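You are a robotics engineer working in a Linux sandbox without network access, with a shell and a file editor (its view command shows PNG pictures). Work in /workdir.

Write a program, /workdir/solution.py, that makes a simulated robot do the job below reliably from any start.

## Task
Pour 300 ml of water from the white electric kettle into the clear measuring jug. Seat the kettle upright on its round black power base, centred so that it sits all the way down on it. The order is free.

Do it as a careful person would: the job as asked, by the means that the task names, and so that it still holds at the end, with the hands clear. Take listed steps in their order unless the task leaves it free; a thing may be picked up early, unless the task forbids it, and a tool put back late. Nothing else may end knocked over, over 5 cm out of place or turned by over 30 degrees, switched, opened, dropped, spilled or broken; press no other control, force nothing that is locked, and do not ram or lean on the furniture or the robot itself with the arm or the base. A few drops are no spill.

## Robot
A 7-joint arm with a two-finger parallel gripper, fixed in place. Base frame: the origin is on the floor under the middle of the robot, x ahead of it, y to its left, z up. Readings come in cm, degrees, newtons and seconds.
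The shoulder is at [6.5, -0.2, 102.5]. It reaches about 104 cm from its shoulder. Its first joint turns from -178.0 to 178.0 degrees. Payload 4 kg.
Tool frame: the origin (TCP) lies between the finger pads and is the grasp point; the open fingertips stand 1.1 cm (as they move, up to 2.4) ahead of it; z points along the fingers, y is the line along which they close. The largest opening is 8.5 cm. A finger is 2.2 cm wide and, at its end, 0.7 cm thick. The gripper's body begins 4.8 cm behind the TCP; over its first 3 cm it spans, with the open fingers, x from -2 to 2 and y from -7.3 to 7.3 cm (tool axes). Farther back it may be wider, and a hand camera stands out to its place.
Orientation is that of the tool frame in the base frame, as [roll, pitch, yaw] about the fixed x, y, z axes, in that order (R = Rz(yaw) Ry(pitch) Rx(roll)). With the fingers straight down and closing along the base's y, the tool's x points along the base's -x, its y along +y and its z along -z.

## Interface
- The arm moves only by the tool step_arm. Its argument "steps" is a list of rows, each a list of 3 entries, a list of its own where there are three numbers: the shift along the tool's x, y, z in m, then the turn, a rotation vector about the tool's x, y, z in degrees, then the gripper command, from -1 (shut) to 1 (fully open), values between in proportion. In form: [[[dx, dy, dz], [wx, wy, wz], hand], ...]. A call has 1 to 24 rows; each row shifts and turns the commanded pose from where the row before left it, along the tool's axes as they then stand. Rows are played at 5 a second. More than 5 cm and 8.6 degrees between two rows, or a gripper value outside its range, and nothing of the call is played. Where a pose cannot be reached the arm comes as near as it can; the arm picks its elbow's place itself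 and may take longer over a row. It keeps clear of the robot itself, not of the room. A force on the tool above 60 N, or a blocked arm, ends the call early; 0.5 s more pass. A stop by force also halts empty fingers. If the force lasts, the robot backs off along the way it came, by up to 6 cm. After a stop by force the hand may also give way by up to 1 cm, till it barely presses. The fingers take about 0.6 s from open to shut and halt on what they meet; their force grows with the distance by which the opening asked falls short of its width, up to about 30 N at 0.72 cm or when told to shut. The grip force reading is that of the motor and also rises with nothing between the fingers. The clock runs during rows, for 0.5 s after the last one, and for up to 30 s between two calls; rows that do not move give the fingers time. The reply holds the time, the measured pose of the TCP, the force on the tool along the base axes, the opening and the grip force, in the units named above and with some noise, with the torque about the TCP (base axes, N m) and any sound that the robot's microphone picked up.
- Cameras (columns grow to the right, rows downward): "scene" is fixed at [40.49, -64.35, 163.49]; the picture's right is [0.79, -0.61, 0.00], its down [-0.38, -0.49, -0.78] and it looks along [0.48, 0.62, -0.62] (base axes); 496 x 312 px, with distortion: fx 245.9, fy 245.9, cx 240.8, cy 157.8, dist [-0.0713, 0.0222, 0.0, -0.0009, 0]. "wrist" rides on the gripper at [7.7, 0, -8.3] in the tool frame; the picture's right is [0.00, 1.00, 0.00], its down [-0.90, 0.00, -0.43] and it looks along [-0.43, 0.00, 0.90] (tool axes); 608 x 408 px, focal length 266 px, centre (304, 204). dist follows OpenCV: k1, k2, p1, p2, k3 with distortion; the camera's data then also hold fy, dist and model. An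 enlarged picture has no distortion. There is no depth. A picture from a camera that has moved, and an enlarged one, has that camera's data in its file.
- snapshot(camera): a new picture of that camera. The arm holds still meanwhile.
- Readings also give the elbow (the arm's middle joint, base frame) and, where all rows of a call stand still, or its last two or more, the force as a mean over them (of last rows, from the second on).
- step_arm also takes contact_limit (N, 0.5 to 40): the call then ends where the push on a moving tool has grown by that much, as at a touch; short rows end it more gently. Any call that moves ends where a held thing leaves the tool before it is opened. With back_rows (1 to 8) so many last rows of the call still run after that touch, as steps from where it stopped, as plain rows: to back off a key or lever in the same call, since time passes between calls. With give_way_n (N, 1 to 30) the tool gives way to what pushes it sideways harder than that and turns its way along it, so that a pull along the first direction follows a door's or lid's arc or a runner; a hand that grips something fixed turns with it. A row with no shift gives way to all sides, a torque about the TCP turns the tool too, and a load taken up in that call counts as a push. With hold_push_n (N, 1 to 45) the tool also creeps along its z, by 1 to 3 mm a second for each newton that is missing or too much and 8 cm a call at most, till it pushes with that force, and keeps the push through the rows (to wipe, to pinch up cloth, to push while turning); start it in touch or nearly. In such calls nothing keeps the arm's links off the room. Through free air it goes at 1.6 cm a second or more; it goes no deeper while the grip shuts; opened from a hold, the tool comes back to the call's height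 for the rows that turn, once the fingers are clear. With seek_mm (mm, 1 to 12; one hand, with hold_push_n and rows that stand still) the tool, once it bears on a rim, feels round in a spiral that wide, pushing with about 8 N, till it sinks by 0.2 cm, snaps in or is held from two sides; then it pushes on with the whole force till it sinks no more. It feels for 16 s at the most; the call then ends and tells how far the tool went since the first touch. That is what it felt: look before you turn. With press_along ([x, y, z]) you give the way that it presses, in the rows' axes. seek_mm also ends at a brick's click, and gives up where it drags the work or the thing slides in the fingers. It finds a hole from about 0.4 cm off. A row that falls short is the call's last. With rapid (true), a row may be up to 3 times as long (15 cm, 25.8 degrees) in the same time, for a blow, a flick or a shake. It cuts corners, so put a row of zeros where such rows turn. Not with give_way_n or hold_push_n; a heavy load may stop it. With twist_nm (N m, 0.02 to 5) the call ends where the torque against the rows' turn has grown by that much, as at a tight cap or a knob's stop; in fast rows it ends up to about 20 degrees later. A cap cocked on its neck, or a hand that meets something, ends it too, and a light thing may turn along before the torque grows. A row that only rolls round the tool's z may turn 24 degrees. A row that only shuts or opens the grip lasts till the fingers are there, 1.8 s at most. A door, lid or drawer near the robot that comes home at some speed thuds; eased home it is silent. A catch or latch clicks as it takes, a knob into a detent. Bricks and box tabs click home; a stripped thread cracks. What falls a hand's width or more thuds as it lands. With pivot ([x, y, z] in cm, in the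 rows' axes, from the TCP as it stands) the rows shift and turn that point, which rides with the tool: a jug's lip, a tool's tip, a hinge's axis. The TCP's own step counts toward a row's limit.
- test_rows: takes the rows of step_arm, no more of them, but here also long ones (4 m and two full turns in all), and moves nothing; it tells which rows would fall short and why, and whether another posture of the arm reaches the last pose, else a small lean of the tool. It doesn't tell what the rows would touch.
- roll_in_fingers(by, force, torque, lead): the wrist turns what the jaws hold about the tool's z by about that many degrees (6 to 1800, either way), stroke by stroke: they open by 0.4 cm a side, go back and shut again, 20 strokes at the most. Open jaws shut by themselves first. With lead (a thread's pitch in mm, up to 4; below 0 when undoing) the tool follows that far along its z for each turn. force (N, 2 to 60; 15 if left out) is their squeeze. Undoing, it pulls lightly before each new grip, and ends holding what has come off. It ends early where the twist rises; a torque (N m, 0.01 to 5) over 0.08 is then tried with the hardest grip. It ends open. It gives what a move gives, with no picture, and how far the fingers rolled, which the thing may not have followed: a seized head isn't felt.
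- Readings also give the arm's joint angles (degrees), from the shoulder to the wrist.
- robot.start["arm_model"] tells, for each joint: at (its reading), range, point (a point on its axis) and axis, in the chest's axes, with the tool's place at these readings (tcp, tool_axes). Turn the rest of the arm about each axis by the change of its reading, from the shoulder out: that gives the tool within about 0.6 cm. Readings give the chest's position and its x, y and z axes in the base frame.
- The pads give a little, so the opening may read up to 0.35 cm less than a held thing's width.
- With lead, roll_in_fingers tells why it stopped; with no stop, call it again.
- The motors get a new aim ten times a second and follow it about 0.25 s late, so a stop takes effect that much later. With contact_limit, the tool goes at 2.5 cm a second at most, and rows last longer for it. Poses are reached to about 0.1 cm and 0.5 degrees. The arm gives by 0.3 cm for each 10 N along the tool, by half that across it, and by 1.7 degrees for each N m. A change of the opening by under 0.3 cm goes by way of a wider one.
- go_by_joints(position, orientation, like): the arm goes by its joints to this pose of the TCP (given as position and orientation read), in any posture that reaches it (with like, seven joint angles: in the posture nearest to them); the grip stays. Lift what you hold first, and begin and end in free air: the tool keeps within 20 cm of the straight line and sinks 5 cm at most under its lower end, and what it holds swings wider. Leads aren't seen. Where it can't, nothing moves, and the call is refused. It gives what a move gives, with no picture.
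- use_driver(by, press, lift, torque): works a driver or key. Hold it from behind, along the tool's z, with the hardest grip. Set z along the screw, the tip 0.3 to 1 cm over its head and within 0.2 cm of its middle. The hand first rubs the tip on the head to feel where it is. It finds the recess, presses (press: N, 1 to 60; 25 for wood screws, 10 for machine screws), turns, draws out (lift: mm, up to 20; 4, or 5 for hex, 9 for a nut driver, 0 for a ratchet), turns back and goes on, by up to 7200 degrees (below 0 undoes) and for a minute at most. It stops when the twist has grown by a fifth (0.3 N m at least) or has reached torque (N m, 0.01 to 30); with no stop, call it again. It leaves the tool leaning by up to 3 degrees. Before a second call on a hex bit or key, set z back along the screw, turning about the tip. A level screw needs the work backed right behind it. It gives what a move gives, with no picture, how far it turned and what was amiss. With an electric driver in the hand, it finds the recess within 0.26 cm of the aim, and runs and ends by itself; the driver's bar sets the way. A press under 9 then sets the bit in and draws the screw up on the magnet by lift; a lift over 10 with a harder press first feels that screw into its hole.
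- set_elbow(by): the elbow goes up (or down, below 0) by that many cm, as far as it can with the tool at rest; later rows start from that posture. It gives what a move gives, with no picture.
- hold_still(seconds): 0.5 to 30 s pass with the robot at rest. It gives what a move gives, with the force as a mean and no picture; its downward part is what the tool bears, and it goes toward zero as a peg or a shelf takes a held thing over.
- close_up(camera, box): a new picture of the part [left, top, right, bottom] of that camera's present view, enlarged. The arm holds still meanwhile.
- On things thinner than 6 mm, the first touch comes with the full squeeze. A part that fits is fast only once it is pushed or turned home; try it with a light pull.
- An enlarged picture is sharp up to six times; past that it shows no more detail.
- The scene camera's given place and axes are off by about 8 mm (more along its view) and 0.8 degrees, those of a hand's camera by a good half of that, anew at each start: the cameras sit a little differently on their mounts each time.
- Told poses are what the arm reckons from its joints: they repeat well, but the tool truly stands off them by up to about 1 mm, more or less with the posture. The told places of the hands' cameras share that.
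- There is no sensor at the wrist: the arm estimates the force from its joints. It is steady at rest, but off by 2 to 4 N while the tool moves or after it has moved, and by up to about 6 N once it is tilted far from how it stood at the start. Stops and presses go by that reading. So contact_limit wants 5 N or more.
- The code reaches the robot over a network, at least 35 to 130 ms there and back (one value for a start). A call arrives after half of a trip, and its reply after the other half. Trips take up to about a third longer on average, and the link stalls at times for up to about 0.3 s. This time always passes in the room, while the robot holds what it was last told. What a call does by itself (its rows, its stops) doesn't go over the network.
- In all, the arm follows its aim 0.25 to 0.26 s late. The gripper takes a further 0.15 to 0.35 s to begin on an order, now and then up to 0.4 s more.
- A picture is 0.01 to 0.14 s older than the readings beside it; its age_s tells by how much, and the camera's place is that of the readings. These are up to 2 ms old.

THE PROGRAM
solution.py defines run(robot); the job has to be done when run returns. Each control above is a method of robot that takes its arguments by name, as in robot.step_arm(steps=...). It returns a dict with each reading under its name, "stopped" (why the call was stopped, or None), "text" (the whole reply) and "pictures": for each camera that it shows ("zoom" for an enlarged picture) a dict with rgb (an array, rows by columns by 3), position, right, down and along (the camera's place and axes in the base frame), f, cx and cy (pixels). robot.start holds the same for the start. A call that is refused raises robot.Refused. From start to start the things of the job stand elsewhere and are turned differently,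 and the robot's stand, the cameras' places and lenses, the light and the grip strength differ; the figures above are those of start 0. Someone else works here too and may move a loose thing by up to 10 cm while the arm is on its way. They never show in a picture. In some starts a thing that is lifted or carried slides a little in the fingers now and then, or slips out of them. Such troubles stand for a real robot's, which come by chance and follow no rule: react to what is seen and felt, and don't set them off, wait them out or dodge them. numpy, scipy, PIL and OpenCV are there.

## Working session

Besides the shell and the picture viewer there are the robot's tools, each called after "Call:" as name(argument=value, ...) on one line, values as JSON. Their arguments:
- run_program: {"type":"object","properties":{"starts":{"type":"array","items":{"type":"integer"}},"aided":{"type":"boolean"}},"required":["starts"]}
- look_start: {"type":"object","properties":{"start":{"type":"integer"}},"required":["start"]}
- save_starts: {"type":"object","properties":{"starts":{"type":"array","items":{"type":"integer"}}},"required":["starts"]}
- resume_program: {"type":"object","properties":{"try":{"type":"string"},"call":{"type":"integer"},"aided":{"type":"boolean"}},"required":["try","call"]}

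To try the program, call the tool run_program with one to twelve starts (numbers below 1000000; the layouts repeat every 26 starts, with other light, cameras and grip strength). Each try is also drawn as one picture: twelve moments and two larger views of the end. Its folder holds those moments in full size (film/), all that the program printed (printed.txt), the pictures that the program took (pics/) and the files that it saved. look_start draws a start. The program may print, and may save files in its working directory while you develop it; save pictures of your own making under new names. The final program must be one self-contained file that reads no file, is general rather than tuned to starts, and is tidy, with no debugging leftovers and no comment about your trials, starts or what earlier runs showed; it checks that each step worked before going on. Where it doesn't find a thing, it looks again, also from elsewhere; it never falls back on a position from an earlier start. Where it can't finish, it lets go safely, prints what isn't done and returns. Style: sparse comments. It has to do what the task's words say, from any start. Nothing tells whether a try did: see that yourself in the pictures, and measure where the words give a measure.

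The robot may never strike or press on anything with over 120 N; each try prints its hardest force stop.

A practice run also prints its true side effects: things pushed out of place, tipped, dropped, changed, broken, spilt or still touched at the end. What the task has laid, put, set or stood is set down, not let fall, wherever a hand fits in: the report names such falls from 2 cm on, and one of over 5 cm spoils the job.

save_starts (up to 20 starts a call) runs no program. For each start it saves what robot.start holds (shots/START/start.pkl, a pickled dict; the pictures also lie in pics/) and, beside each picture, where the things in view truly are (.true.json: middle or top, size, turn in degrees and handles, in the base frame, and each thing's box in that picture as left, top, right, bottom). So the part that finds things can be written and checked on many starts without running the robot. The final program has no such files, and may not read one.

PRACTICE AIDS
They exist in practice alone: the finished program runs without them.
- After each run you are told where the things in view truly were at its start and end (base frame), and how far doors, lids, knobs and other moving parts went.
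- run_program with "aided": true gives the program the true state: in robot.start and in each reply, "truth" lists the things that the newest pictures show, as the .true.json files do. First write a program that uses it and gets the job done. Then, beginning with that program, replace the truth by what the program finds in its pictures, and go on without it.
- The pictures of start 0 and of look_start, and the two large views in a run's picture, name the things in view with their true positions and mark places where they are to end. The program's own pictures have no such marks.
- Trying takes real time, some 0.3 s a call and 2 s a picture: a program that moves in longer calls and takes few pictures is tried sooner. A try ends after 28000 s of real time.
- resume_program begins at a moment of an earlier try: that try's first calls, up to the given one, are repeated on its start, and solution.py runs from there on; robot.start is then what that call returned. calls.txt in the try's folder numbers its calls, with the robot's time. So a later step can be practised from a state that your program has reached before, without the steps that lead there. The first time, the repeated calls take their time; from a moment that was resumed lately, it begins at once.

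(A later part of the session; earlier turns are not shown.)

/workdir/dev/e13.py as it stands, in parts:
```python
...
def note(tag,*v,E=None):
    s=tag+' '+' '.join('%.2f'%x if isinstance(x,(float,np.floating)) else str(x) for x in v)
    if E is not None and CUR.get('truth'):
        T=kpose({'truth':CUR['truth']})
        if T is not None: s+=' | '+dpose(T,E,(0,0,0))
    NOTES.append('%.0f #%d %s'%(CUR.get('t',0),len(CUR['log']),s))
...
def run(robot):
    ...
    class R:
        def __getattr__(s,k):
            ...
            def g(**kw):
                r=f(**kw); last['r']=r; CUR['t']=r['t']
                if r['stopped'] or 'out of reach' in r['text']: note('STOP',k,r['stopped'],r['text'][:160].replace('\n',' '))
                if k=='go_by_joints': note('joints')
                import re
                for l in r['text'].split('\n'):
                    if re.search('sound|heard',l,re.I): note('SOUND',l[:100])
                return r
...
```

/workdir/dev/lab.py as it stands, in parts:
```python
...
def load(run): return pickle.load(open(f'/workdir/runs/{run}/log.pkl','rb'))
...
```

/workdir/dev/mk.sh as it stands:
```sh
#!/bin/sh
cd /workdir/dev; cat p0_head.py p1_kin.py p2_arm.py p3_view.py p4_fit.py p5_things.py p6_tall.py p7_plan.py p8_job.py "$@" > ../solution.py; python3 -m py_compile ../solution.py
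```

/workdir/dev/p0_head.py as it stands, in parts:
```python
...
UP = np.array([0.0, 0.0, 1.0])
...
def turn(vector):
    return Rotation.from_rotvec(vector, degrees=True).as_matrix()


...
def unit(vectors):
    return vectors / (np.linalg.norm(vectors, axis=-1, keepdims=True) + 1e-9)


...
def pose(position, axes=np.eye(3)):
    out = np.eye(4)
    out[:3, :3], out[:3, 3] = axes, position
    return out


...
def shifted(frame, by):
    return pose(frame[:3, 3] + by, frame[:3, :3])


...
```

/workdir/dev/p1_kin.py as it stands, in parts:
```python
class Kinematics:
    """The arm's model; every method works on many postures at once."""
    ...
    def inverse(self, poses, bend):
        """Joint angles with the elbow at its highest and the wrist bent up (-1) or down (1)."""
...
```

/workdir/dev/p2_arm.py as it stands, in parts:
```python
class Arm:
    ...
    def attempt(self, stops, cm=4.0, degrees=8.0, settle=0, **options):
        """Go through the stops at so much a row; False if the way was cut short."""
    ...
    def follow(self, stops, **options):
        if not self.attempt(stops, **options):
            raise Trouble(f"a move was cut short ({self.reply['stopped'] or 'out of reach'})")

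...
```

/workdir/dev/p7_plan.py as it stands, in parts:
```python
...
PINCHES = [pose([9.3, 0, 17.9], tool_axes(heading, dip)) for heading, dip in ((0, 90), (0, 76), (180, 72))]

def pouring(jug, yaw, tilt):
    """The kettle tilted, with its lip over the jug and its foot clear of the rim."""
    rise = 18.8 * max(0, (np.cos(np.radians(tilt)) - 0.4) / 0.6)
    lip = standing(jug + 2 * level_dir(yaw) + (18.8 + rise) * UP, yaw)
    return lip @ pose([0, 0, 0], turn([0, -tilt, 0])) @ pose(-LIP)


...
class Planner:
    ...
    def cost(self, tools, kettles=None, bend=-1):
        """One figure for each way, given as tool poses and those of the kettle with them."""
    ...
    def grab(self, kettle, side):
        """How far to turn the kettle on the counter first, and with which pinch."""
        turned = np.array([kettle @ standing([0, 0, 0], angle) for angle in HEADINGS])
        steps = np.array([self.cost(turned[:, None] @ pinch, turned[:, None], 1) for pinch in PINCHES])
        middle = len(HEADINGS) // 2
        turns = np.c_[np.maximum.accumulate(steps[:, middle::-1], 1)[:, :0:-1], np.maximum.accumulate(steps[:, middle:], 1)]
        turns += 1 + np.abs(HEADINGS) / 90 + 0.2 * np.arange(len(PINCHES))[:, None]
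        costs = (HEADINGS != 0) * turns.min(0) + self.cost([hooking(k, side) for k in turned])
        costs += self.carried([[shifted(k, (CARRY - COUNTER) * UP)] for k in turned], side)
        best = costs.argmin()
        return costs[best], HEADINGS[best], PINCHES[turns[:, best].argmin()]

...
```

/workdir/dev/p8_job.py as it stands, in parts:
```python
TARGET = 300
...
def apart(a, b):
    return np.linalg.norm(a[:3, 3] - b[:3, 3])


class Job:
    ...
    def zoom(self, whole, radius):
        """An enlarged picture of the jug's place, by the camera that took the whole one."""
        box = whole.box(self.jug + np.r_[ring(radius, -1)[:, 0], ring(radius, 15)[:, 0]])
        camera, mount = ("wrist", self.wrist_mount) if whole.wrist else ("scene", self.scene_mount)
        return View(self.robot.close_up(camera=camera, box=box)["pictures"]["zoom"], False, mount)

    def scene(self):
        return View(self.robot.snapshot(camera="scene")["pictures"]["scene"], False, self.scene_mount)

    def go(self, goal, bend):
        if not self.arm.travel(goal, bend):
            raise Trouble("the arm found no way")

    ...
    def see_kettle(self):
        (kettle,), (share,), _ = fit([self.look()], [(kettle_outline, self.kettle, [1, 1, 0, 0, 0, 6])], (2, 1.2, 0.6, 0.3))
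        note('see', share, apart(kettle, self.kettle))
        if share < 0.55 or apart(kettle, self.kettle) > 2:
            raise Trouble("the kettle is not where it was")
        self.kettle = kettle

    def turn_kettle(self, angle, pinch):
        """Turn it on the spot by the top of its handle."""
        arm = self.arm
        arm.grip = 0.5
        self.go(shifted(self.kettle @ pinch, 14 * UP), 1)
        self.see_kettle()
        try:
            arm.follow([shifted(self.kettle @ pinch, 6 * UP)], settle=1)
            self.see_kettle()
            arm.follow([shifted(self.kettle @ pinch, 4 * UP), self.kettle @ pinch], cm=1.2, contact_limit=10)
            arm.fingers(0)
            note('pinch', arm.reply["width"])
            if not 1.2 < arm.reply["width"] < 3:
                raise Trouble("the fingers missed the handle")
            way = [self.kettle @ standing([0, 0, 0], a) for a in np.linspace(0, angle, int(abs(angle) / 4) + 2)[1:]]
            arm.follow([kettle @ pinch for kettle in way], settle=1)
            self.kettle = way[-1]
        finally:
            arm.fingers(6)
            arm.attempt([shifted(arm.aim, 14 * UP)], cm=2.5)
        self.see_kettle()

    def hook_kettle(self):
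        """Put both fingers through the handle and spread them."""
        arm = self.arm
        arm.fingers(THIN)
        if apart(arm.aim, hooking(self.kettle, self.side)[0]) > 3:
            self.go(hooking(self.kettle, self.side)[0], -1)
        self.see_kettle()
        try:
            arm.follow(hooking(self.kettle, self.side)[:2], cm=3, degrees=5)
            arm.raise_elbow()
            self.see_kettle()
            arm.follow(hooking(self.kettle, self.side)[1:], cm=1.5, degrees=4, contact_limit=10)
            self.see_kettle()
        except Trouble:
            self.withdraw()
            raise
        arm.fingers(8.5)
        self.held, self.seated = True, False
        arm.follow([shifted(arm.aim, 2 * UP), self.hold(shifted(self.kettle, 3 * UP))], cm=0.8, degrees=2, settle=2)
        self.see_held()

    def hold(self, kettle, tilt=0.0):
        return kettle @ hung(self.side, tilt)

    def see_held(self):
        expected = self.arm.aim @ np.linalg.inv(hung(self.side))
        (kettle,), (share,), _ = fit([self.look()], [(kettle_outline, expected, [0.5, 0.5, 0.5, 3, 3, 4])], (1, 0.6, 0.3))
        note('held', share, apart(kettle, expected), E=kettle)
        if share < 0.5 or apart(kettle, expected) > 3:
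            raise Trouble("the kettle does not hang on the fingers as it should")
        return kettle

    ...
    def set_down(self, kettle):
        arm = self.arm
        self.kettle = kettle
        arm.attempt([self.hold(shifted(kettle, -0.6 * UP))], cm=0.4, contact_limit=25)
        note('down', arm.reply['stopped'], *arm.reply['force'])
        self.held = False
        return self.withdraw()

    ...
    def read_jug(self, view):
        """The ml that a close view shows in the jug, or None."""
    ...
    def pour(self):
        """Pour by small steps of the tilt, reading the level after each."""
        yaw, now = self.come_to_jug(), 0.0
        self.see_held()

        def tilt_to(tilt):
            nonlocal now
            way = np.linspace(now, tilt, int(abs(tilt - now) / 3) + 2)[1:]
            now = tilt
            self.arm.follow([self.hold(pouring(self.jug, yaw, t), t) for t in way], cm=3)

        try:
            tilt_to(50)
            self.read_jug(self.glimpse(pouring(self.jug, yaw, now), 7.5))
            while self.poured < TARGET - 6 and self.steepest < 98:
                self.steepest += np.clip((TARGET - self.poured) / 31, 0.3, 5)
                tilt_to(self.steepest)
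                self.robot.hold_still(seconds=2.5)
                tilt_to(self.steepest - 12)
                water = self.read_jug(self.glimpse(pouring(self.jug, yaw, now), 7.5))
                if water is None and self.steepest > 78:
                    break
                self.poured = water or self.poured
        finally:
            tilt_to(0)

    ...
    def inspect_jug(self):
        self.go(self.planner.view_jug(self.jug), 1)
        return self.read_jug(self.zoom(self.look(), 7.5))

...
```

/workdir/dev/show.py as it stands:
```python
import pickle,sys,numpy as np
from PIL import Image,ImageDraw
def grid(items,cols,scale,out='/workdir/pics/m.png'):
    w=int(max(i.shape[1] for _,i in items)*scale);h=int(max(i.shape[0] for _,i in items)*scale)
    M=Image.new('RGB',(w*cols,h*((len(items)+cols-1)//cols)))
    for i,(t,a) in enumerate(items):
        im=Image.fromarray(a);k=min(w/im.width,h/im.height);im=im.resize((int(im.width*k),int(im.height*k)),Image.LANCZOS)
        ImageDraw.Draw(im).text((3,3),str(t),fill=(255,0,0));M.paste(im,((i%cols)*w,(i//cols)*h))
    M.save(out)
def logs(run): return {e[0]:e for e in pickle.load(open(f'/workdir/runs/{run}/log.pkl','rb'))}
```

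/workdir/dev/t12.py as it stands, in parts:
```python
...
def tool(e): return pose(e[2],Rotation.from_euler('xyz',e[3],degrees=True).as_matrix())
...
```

Call:
run_program(starts=[0,1,4,23], aided=true)

```text
start 0: the program ran to its end; ended at 166 s after 122 calls; force stops 0; side effects: none; picture: runs/023_start0/film.png
truly, at the start (base frame, cm): electric kettle middle [36.1, 23.8, 97.8], turned 27.0 degrees; measuring jug middle [41.1, -1.8, 95.2], turned 111.0 degrees; kettle base top [84.4, 7.7, 89.7], turned -79.0 degrees; kettle lid middle [33.6, 22.6, 107.9], turned to -0.0 degrees (shut 0.0, open 82.0); kettle switch middle [42.6, 16.2, 90.2], turned to -0.0 degrees (shut 0.0, open 14.0)
truly, at the end (base frame, cm): electric kettle middle [82.1, 10.0, 99.4], turned 138.0 degrees; measuring jug middle [41.1, -1.8, 95.2], turned 111.0 degrees; dish cloth middle [45.9, -26.3, 89.4], its own corners [[43.8, -22.6, 88.1], [40.0, -28.3, 88.1], [53.1, -33.5, 88.1], [55.4, -14.8, 88.1]], 30% lying open
truly, parts that move: kettle lid turns from 0 (shut) to 82 (open) degrees: -0 at the start, -0 to -0 on the way, -0 at the end; kettle switch turns from 0 (shut) to 14 (open) degrees: -0 at the start, -0 to -0 on the way, 0 at the end; top drawer slides from 0 (shut) to 475 (open) mm: 0 at the start, 0 to 0 on the way, 0 at the end; second drawer slides from 0 (shut) to 475 (open) mm: 0 at the start, 0 to 0 on the way, 0 at the end; kitchen scale tare button slides from 0 (shut) to 2 (open) mm: -0 at the start, -0 to -0 on the way, -0 at the end; lunch box lid turns from 0 (shut) to 105 (open) degrees: -0 at the start, -0 to -0 on the way, -0 at the end
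Done: about 311 ml are in the jug and the kettle is seated.

start 1: the program ran to its end; ended at 175 s after 122 calls; force stops 0; side effects: none; picture: runs/023_start1/film.png
truly, at the start (base frame, cm): electric kettle middle [30.7, 28.4, 97.8], turned 118.0 degrees; measuring jug middle [30.9, 1.5, 95.2], turned 166.0 degrees; kettle base top [68.8, 21.4, 89.7], turned -84.0 degrees; kettle lid middle [32.0, 25.9, 107.9], turned to -0.0 degrees (shut 0.0, open 82.0); kettle switch middle [38.0, 35.1, 90.2], turned to -0.0 degrees (shut 0.0, open 14.0); teaspoon middle [51.0, 39.5, 88.7], turned -82.0 degrees; tumbler middle [64.2, 40.5, 95.0], turned -90.0 degrees
truly, at the end (base frame, cm): electric kettle middle [67.4, 18.2, 99.4], turned -113.0 degrees; measuring jug middle [30.9, 1.5, 95.2], turned 166.0 degrees; dish cloth middle [40.9, -16.3, 89.4], its own corners [[38.8, -12.6, 88.1], [35.0, -18.3, 88.1], [48.1, -23.5, 88.1], [50.4, -4.9, 88.1]], 30% lying open
truly, parts that move: kettle lid turns from 0 (shut) to 82 (open) degrees: -0 at the start, -0 to -0 on the way, -0 at the end; kettle switch turns from 0 (shut) to 14 (open) degrees: -0 at the start, -0 to -0 on the way, 0 at the end; top drawer slides from 0 (shut) to 475 (open) mm: 0 at the start, 0 to 0 on the way, 0 at the end; second drawer slides from 0 (shut) to 475 (open) mm: 0 at the start, 0 to 0 on the way, 0 at the end; kitchen scale tare button slides from 0 (shut) to 2 (open) mm: -0 at the start, -0 to -0 on the way, -0 at the end; lunch box lid turns from 0 (shut) to 105 (open) degrees: -0 at the start, -0 to -0 on the way, -0 at the end
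Done: about 302 ml are in the jug and the kettle is seated.

start 4: the program ran to its end; ended at 153 s after 116 calls; force stops 0; side effects: none; picture: runs/023_start4/film.png
truly, at the start (base frame, cm): electric kettle middle [29.4, 39.0, 97.8], turned -88.0 degrees; measuring jug middle [31.0, 3.7, 95.2], turned -57.0 degrees; kettle base top [71.3, 14.3, 89.7], turned -96.0 degrees; kettle lid middle [29.4, 41.8, 107.9], turned to -0.0 degrees (shut 0.0, open 82.0); kettle switch middle [19.9, 36.2, 90.2], turned to -0.0 degrees (shut 0.0, open 14.0)
truly, at the end (base frame, cm): electric kettle middle [72.5, 11.5, 99.4], turned -72.0 degrees; measuring jug middle [31.0, 3.7, 95.2], turned -57.0 degrees; dish cloth middle [40.9, -21.3, 89.4], its own corners [[38.8, -17.6, 88.1], [35.0, -23.3, 88.1], [48.1, -28.5, 88.1], [50.4, -9.9, 88.1]], 30% lying open
truly, parts that move: kettle lid turns from 0 (shut) to 82 (open) degrees: -0 at the start, -0 to -0 on the way, -0 at the end; kettle switch turns from 0 (shut) to 14 (open) degrees: -0 at the start, -0 to -0 on the way, 0 at the end; top drawer slides from 0 (shut) to 475 (open) mm: 0 at the start, 0 to 0 on the way, 0 at the end; second drawer slides from 0 (shut) to 475 (open) mm: 0 at the start, 0 to 0 on the way, 0 at the end; kitchen scale tare button slides from 0 (shut) to 2 (open) mm: -0 at the start, -0 to -0 on the way, -0 at the end; lunch box lid turns from 0 (shut) to 105 (open) degrees: -0 at the start, -0 to -0 on the way, -0 at the end
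Done: about 299 ml are in the jug and the kettle is seated.

start 23: the program crashed; ended at 178 s after 220 calls; force stops 0; side effects: none; picture: runs/023_start23/film.png
truly, at the start (base frame, cm): electric kettle middle [58.7, -7.4, 97.8], turned -95.0 degrees; measuring jug middle [36.9, -36.2, 95.2], turned 27.0 degrees; kettle base top [76.2, -50.3, 89.7], turned -129.0 degrees; kettle lid middle [59.0, -4.6, 107.9], turned to -0.0 degrees (shut 0.0, open 82.0); kettle switch middle [48.9, -8.9, 90.2], turned to -0.0 degrees (shut 0.0, open 14.0); dish cloth middle [28.0, -51.0, 89.4], its own corners [[29.1, -46.9, 88.1], [22.4, -48.3, 88.1], [28.0, -61.2, 88.1], [42.8, -49.7, 88.1]], 30% lying open
truly, at the end (base frame, cm): electric kettle middle [58.7, -7.4, 97.8], turned -95.0 degrees; measuring jug middle [36.9, -36.2, 95.2], turned 27.0 degrees; kettle base top [76.2, -50.3, 89.7], turned -129.0 degrees
truly, parts that move: kettle lid turns from 0 (shut) to 82 (open) degrees: -0 at the start, -0 to -0 on the way, -0 at the end; kettle switch turns from 0 (shut) to 14 (open) degrees: -0 at the start, -0 to -0 on the way, -0 at the end; top drawer slides from 0 (shut) to 475 (open) mm: 0 at the start, 0 to 0 on the way, 0 at the end
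Trouble: the arm found no way.
Trouble: the arm found no way.
Trouble: the arm found no way.
Trouble: the arm found no way.
Trouble: the arm found no way.
Trouble: the arm found no way.
Not done: 300 ml are not in the jug and the kettle is not seated on its base.
Traceback (most recent call last):
  File "solution.py", line 1019, in run
    J.read_jug(J.zoom(J.scene(),7.5)); J.inspect_jug()
                                       ~~~~~~~~~~~~~^^
  File "solution.py", line 901, in inspect_jug
    self.go(self.planner.view_jug(self.jug), 1)
            ^^^^^^^^^^^^^^^^^^^^^
AttributeError: 'NoneType' object has no attribute 'view_jug'
```

```bash
cd /workdir/runs; for s in 0 1 4; do echo == $s; cat 023_start$s/notes.txt; done; head -8 023_start23/notes.txt; sed -n 30,42p 023_start23/calls.txt
```

```text
== 0
23 #13 survey 0.45 0.54 0.97 0.84 0.99 0.75
23 #13 plan -1 6.47 55.00
31 #14 see 0.77 0.09
33 #15 see 0.75 0.03
37 #15 pinch 2.36
44 #16 see 0.79 0.20
55 #17 see 0.91 0.02
58 #18 see 0.93 0.08
62 #19 see 0.90 0.50
66 #20 held 0.93 0.38 | r -1 1 -1 s -0.1 0.1 0.3
72 #22 wide 70.00 0.60 0.14
72 #23 held 0.80 0.71 | r 0 0 0 s 0.2 0.2 0.2
77 #25 read 60.00 None 0.61
84 #27 read 65.00 None 0.60
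91 #29 read 70.00 None 0.59
98 #31 read 75.00 39.58 0.63
108 #33 read 80.00 122.57 0.57
114 #35 read 85.00 268.29 0.58
121 #37 read 86.02 311.38 0.55
135 #38 base 0.91 0.22
140 #39 held 0.98 0.63 | r 0 0 1 s 0.1 -0.0 0.2
144 #40 held 0.96 0.61 | r 0 1 1 s 0.1 -0.3 0.2
146 #40 down None -0.80 -0.60 4.40
155 #44 seated 0.91 0.86 -0.04 0.28 0.28 0.23 | r 0 0 0 s 0.2 -0.1 0.1
155 #46 read 86.02 319.84 0.63
166 #46 after the arm found no way
== 1
19 #13 survey 0.47 0.57 0.83 0.70 0.98 0.75
19 #13 plan 1 8.61 -100.00
28 #14 see 0.82 0.15
29 #15 see 0.62 0.06
33 #15 pinch 2.36
43 #16 see 0.80 0.30
69 #16 joints 
69 #17 see 0.85 0.13
71 #18 see 0.78 0.53
75 #19 see 0.84 0.22
79 #20 held 0.97 0.55 | r 0 0 -1 s 0.1 0.1 0.2
87 #22 wide -75.00 0.69 0.22
87 #23 held 0.92 0.36 | r 1 1 0 s -0.2 0.2 0.3
91 #25 read 60.00 None 0.68
98 #27 read 65.00 None 0.68
104 #29 read 70.00 None 0.68
111 #31 read 75.00 52.67 0.66
118 #33 read 80.00 164.54 0.66
125 #35 read 84.37 270.66 0.65
132 #37 read 85.32 301.75 0.65
147 #38 base 0.91 0.22
152 #39 held 0.98 0.40 | r 0 0 -1 s -0.1 0.2 0.3
156 #40 held 0.98 0.53 | r 1 1 -1 s -0.2 0.4 0.3
158 #40 down None -1.60 -3.50 3.20
166 #44 seated 0.92 0.85 -0.16 -0.14 0.04 0.08 | r 1 0 1 s -0.2 0.0 0.3
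166 #46 read 85.32 302.95 0.66
174 #48 read 85.32 307.77 0.50
== 4
19 #13 survey 0.32 0.50 0.63 0.89 0.98 0.66
19 #13 plan 1 0.32 0.00
34 #14 see 0.80 0.10
38 #15 see 0.84 0.22
42 #16 see 0.85 0.11
46 #17 held 0.90 0.42 | r 2 1 1 s -0.1 -0.0 0.3
58 #19 wide -70.00 0.57 0.14
58 #20 held 0.90 0.48 | r 1 1 1 s -0.0 -0.1 0.3
62 #22 read 60.00 None 0.61
69 #24 read 65.00 None 0.61
76 #26 read 70.00 None 0.61
82 #28 read 75.00 38.49 0.51
92 #30 read 80.00 165.68 0.53
98 #32 read 84.33 275.42 0.51
105 #34 read 85.13 299.35 0.51
120 #35 base 0.93 0.45
125 #36 held 0.98 0.55 | r 1 1 0 s -0.1 0.2 0.3
129 #37 held 0.93 0.51 | r 1 0 0 s 0.1 0.1 0.2
130 #37 down None 5.60 -0.10 2.40
140 #41 seated 0.90 0.65 0.14 0.56 0.15 0.72 | r 1 1 0 s -0.0 0.2 0.3
140 #43 read 85.13 302.95 0.51
153 #43 joints 
153 #45 read 85.13 292.15 0.50
23 #13 survey 0.54 0.53 0.77 0.94 0.99 0.72
23 #13 plan 1 1.95 15.00
45 #13 joints 
61 #24 survey 0.55 0.52 0.73 0.93 0.99 0.70
61 #24 plan 1 1.56 -50.00
82 #24 joints 
99 #35 survey 0.54 0.53 0.76 0.94 0.99 0.73
99 #35 plan 1 1.56 -50.00
30 21.5 s step_arm
31 21.5 s snapshot
32 21.6 s test_rows
33 23.1 s step_arm
34 23.2 s snapshot
35 28.6 s test_rows
36 37.0 s step_arm
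37 37.1 s test_rows
38 44.8 s go_by_joints
39 44.9 s snapshot
40 45.0 s test_rows
41 46.3 s step_arm
42 46.4 s snapshot
```

```bash
cd /workdir/dev; python3 - <<'E'
s=open('e13.py').read()
s=s.replace("                r=f(**kw); last['r']=r;","""                try: r=f(**kw)
                except robot.Refused as e: note('REFUSED',k,str(e)[:200],np.round(kw.get('like',0)),np.round(last['r']['joint angles'])); raise
                last['r']=r;""")
s=s.replace("if k=='go_by_joints': note('joints')","if k=='go_by_joints': note('joints',np.round(kw['like']),np.round(r['joint angles']))")
s=s.replace("            J.read_jug(J.zoom(J.scene(),7.5)); J.inspect_jug()","            J.read_jug(J.zoom(J.scene(),7.5)); J.planner and J.inspect_jug()")
open('e13.py','w').write(s)
E
cat > t23.py <<'E'
exec(open('lab.py').read()); import sys
st=pickle.load(open('/workdir/shots/23/start.pkl','rb')); kin=Kinematics(st); print(kin.low,kin.high,kin.shoulder,kin.upper,kin.fore,kin.hand)
L=load('023_start23')
for e in L[11:16]: print(e[0],e[2],e[4])
job=pickle.load(open('../runs/023_start23/job.pkl','rb')); K=job['kettle']
for p in PINCHES: print(kin.inverse(shifted(K@p,14*UP)[None],1),kin.inverse((K@p)[None],1))
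L=load('023_start0'); job=pickle.load(open('../runs/023_start0/job.pkl','rb'))
for e in L[-4:]: print(e[0],e[2],e[4])
E
python3 t23.py
```

```text
[-175. -126. -175.    2. -175. -117. -175.] [175. 126. 175. 145. 175. 117. 175.] [  5.99   0.   102.47] 42.07284178266954 31.43455769990203 30.95006509555546
survey [40.38, 16.13, 133.02] [25.4, -19.8, 0.5, 88.0, -0.1, 63.8, 0.2]
survey [32.72, 26.89, 133.09] [33.9, -19.9, -5.2, 87.9, -6.5, 64.0, 5.9]
survey [20.94, 24.9, 133.03] [57.5, -14.6, -0.7, 70.5, -0.4, 98.0, 0.7]
survey [28.46, 18.22, 132.88] [49.9, -14.9, 6.1, 70.8, 3.4, 98.3, -3.4]
survey [33.39, 9.28, 132.89] [42.2, -15.7, 12.4, 71.1, 7.9, 98.5, -7.6]
[[-14.32  40.04   0.    19.01   0.   120.95 -80.57]] [[-14.32  32.5    0.    59.51   0.    87.99 -80.57]]
[[ -6.35  36.4    0.    27.97  15.41 114.47 -81.97]] [[ -6.35  31.48   0.    62.94  14.04  85.36 -89.65]]
[[-23.95  46.72   0.     8.29 -22.04 128.9   95.7 ]] [[-23.95  36.4    0.    55.42 -17.03  94.05 108.73]]
withdraw/set_down/seat [73.44, 8.91, 100.8] [-13.7, 42.0, 2.7, 92.9, 86.6, -59.9, 41.1]
withdraw/set_down/seat [72.82, 8.2, 124.74] [-4.0, 30.4, 16.2, 50.7, 124.6, -78.5, -23.0]
<module>/_run_code [72.82, 8.2, 124.74] [-4.0, 30.4, 16.2, 50.7, 124.6, -78.5, -23.0]
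Z<module>/_run_code [72.82, 8.2, 124.74] [-4.0, 30.4, 16.2, 50.7, 124.6, -78.5, -23.0]
```

```bash
cd /workdir/dev; cat > t24.py <<'E'
exec(open('lab.py').read()); import sys
it=[]
for run in sys.argv[1:]:
    L=load(run); job=pickle.load(open(f'../runs/{run}/job.pkl','rb'))
    S=[e for e in L if e[0].startswith('see_held/seat')]+[e for e in L if e[0].startswith('withdraw')][:1]
    it+=[(run+e[0],e[1]['rgb']) for e in S]
grid(it,3,0.75)
E
python3 t24.py 023_start0 023_start1 023_start4
```

```text
(no output)
```

View /workdir/pics/m.png

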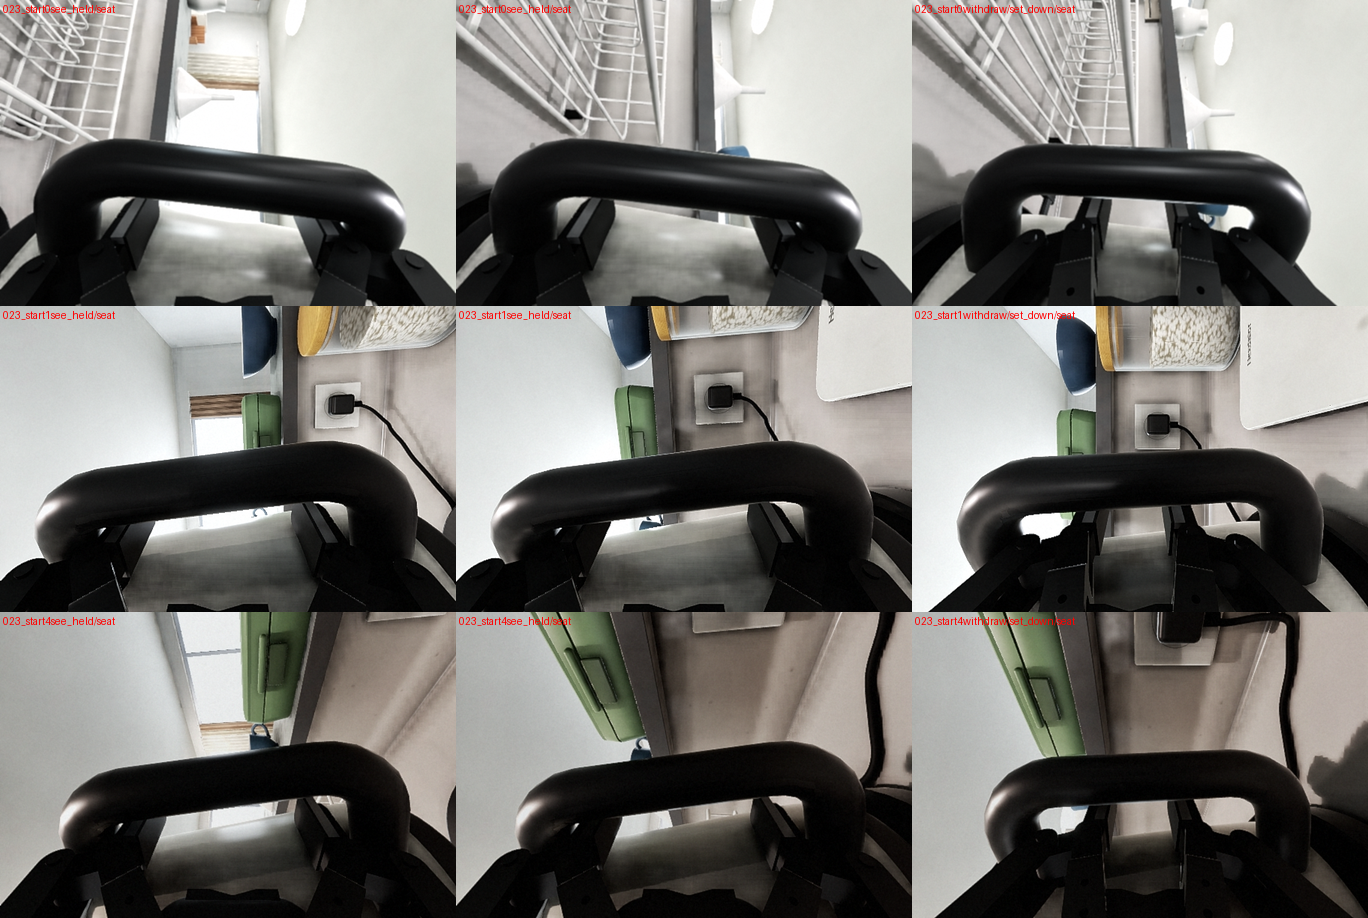

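```bash
cd /workdir/dev; python3 - <<'E'
s=open('p7_plan.py').read()
s=s.replace('''def pouring(jug''','''def hovering(tool, shoulder):
    """Above a pinch, leaning out so that the wrist stays in its range."""
    axes = turn(20 * unit(np.cross(tool[:3, 3] - shoulder, UP))) @ tool[:3, :3]
    return pose(tool[:3, 3] - 14 * axes[:, 2], axes)


def pouring(jug''')
s=s.replace('''        steps = np.array([self.cost(turned[:, None] @ pinch, turned[:, None], 1) for pinch in PINCHES])
''','''        ways = [[[tool, shifted(tool, 6 * UP), hovering(tool, self.kin.shoulder)] for tool in turned @ pinch] for pinch in PINCHES]
        steps = np.array([self.cost(way, turned[:, None], 1) for way in ways])
''')
open('p7_plan.py','w').write(s)
s=open('p8_job.py').read()
s=s.replace("self.go(shifted(self.kettle @ pinch, 14 * UP), 1)","self.go(hovering(self.kettle @ pinch, arm.kin.shoulder), 1)")
s=s.replace("arm.attempt([shifted(arm.aim, 14 * UP)], cm=2.5)","arm.attempt([shifted(arm.aim, 6 * UP), hovering(arm.aim, arm.kin.shoulder)], cm=2.5)")
s=s.replace("note('see', share, apart(kettle, self.kettle))","note('see', share, apart(kettle, self.kettle), E=kettle)")
s=s.replace("np.clip((TARGET - self.poured) / 31, 0.3, 5)","np.clip((TARGET - self.poured) / 36, 0.25, 5)").replace("TARGET - 6 and","TARGET - 7 and")
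s=s.replace('''        self.see_held()
        self.arm.follow([self.hold(kettle) for kettle in way[1:3]], cm=1.5, settle=2)
        self.see_held()
        views = self.set_down(way[3])
''','''        slip = (self.see_held() - way[0])[:3, 3] * [1, 1, 0]
        self.arm.follow([self.hold(shifted(kettle, -slip)) for kettle in way[1:3]], cm=1.5, settle=2)
        slip += (self.see_held() - way[2])[:3, 3] * [1, 1, 0]
        self.arm.follow([self.hold(shifted(way[2], -slip))])
        note('slip', *slip)
        views = self.set_down(shifted(way[3], -slip))
''')
open('p8_job.py','w').write(s)
E
cat > sm.py <<'E'
import sys,glob,re
for d in sorted(glob.glob(f'/workdir/runs/{sys.argv[1]}_start*'),key=lambda d:int(d.split('start')[1])):
    try: N=open(d+'/notes.txt').read().split('\n')
    except: continue
    s=int(d.split('start')[1]); o=['%d(L%d)'%(s,s%26)]; reads=[]
    for l in N:
        w=l.split()
        if len(w)<3: continue
        t=w[2]
        if t=='read':
            if w[4]!='None': reads.append('%.1f:%.0f'%(float(w[3]),float(w[4])))
            if float(w[5])<.45: reads.append('(sc%s)'%w[5])
            continue
        if reads: o.append(' '.join(reads)); reads=[]
        if t=='see' and float(w[3])>.68 and float(w[4])<.6: continue
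        if t=='held' and float(w[3])>.75 and float(w[4])<.9: continue
        if t in('pinch','slip') or (t=='down' and w[3]=='None') or (t=='base' and float(w[3])>.6 and float(w[4])<.6) or (t=='wide' and float(w[4])>.5 and float(w[5])<.6): continue
        if t=='survey' and float(w[5])>.62 and min(map(float,w[6:9]))>.62: continue
        o.append(' '.join(w[1:] if t not in('plan','seated') else w[2:]))
    print('; '.join(o+[' '.join(reads)]).replace('0.','.').replace('.:','0.0:'))
E
sed -i "s/.replace('0.','.').replace('.:','0.0:'))/)/" sm.py; ./mk.sh dbg.py e13.py
```

```text
(no output)
```

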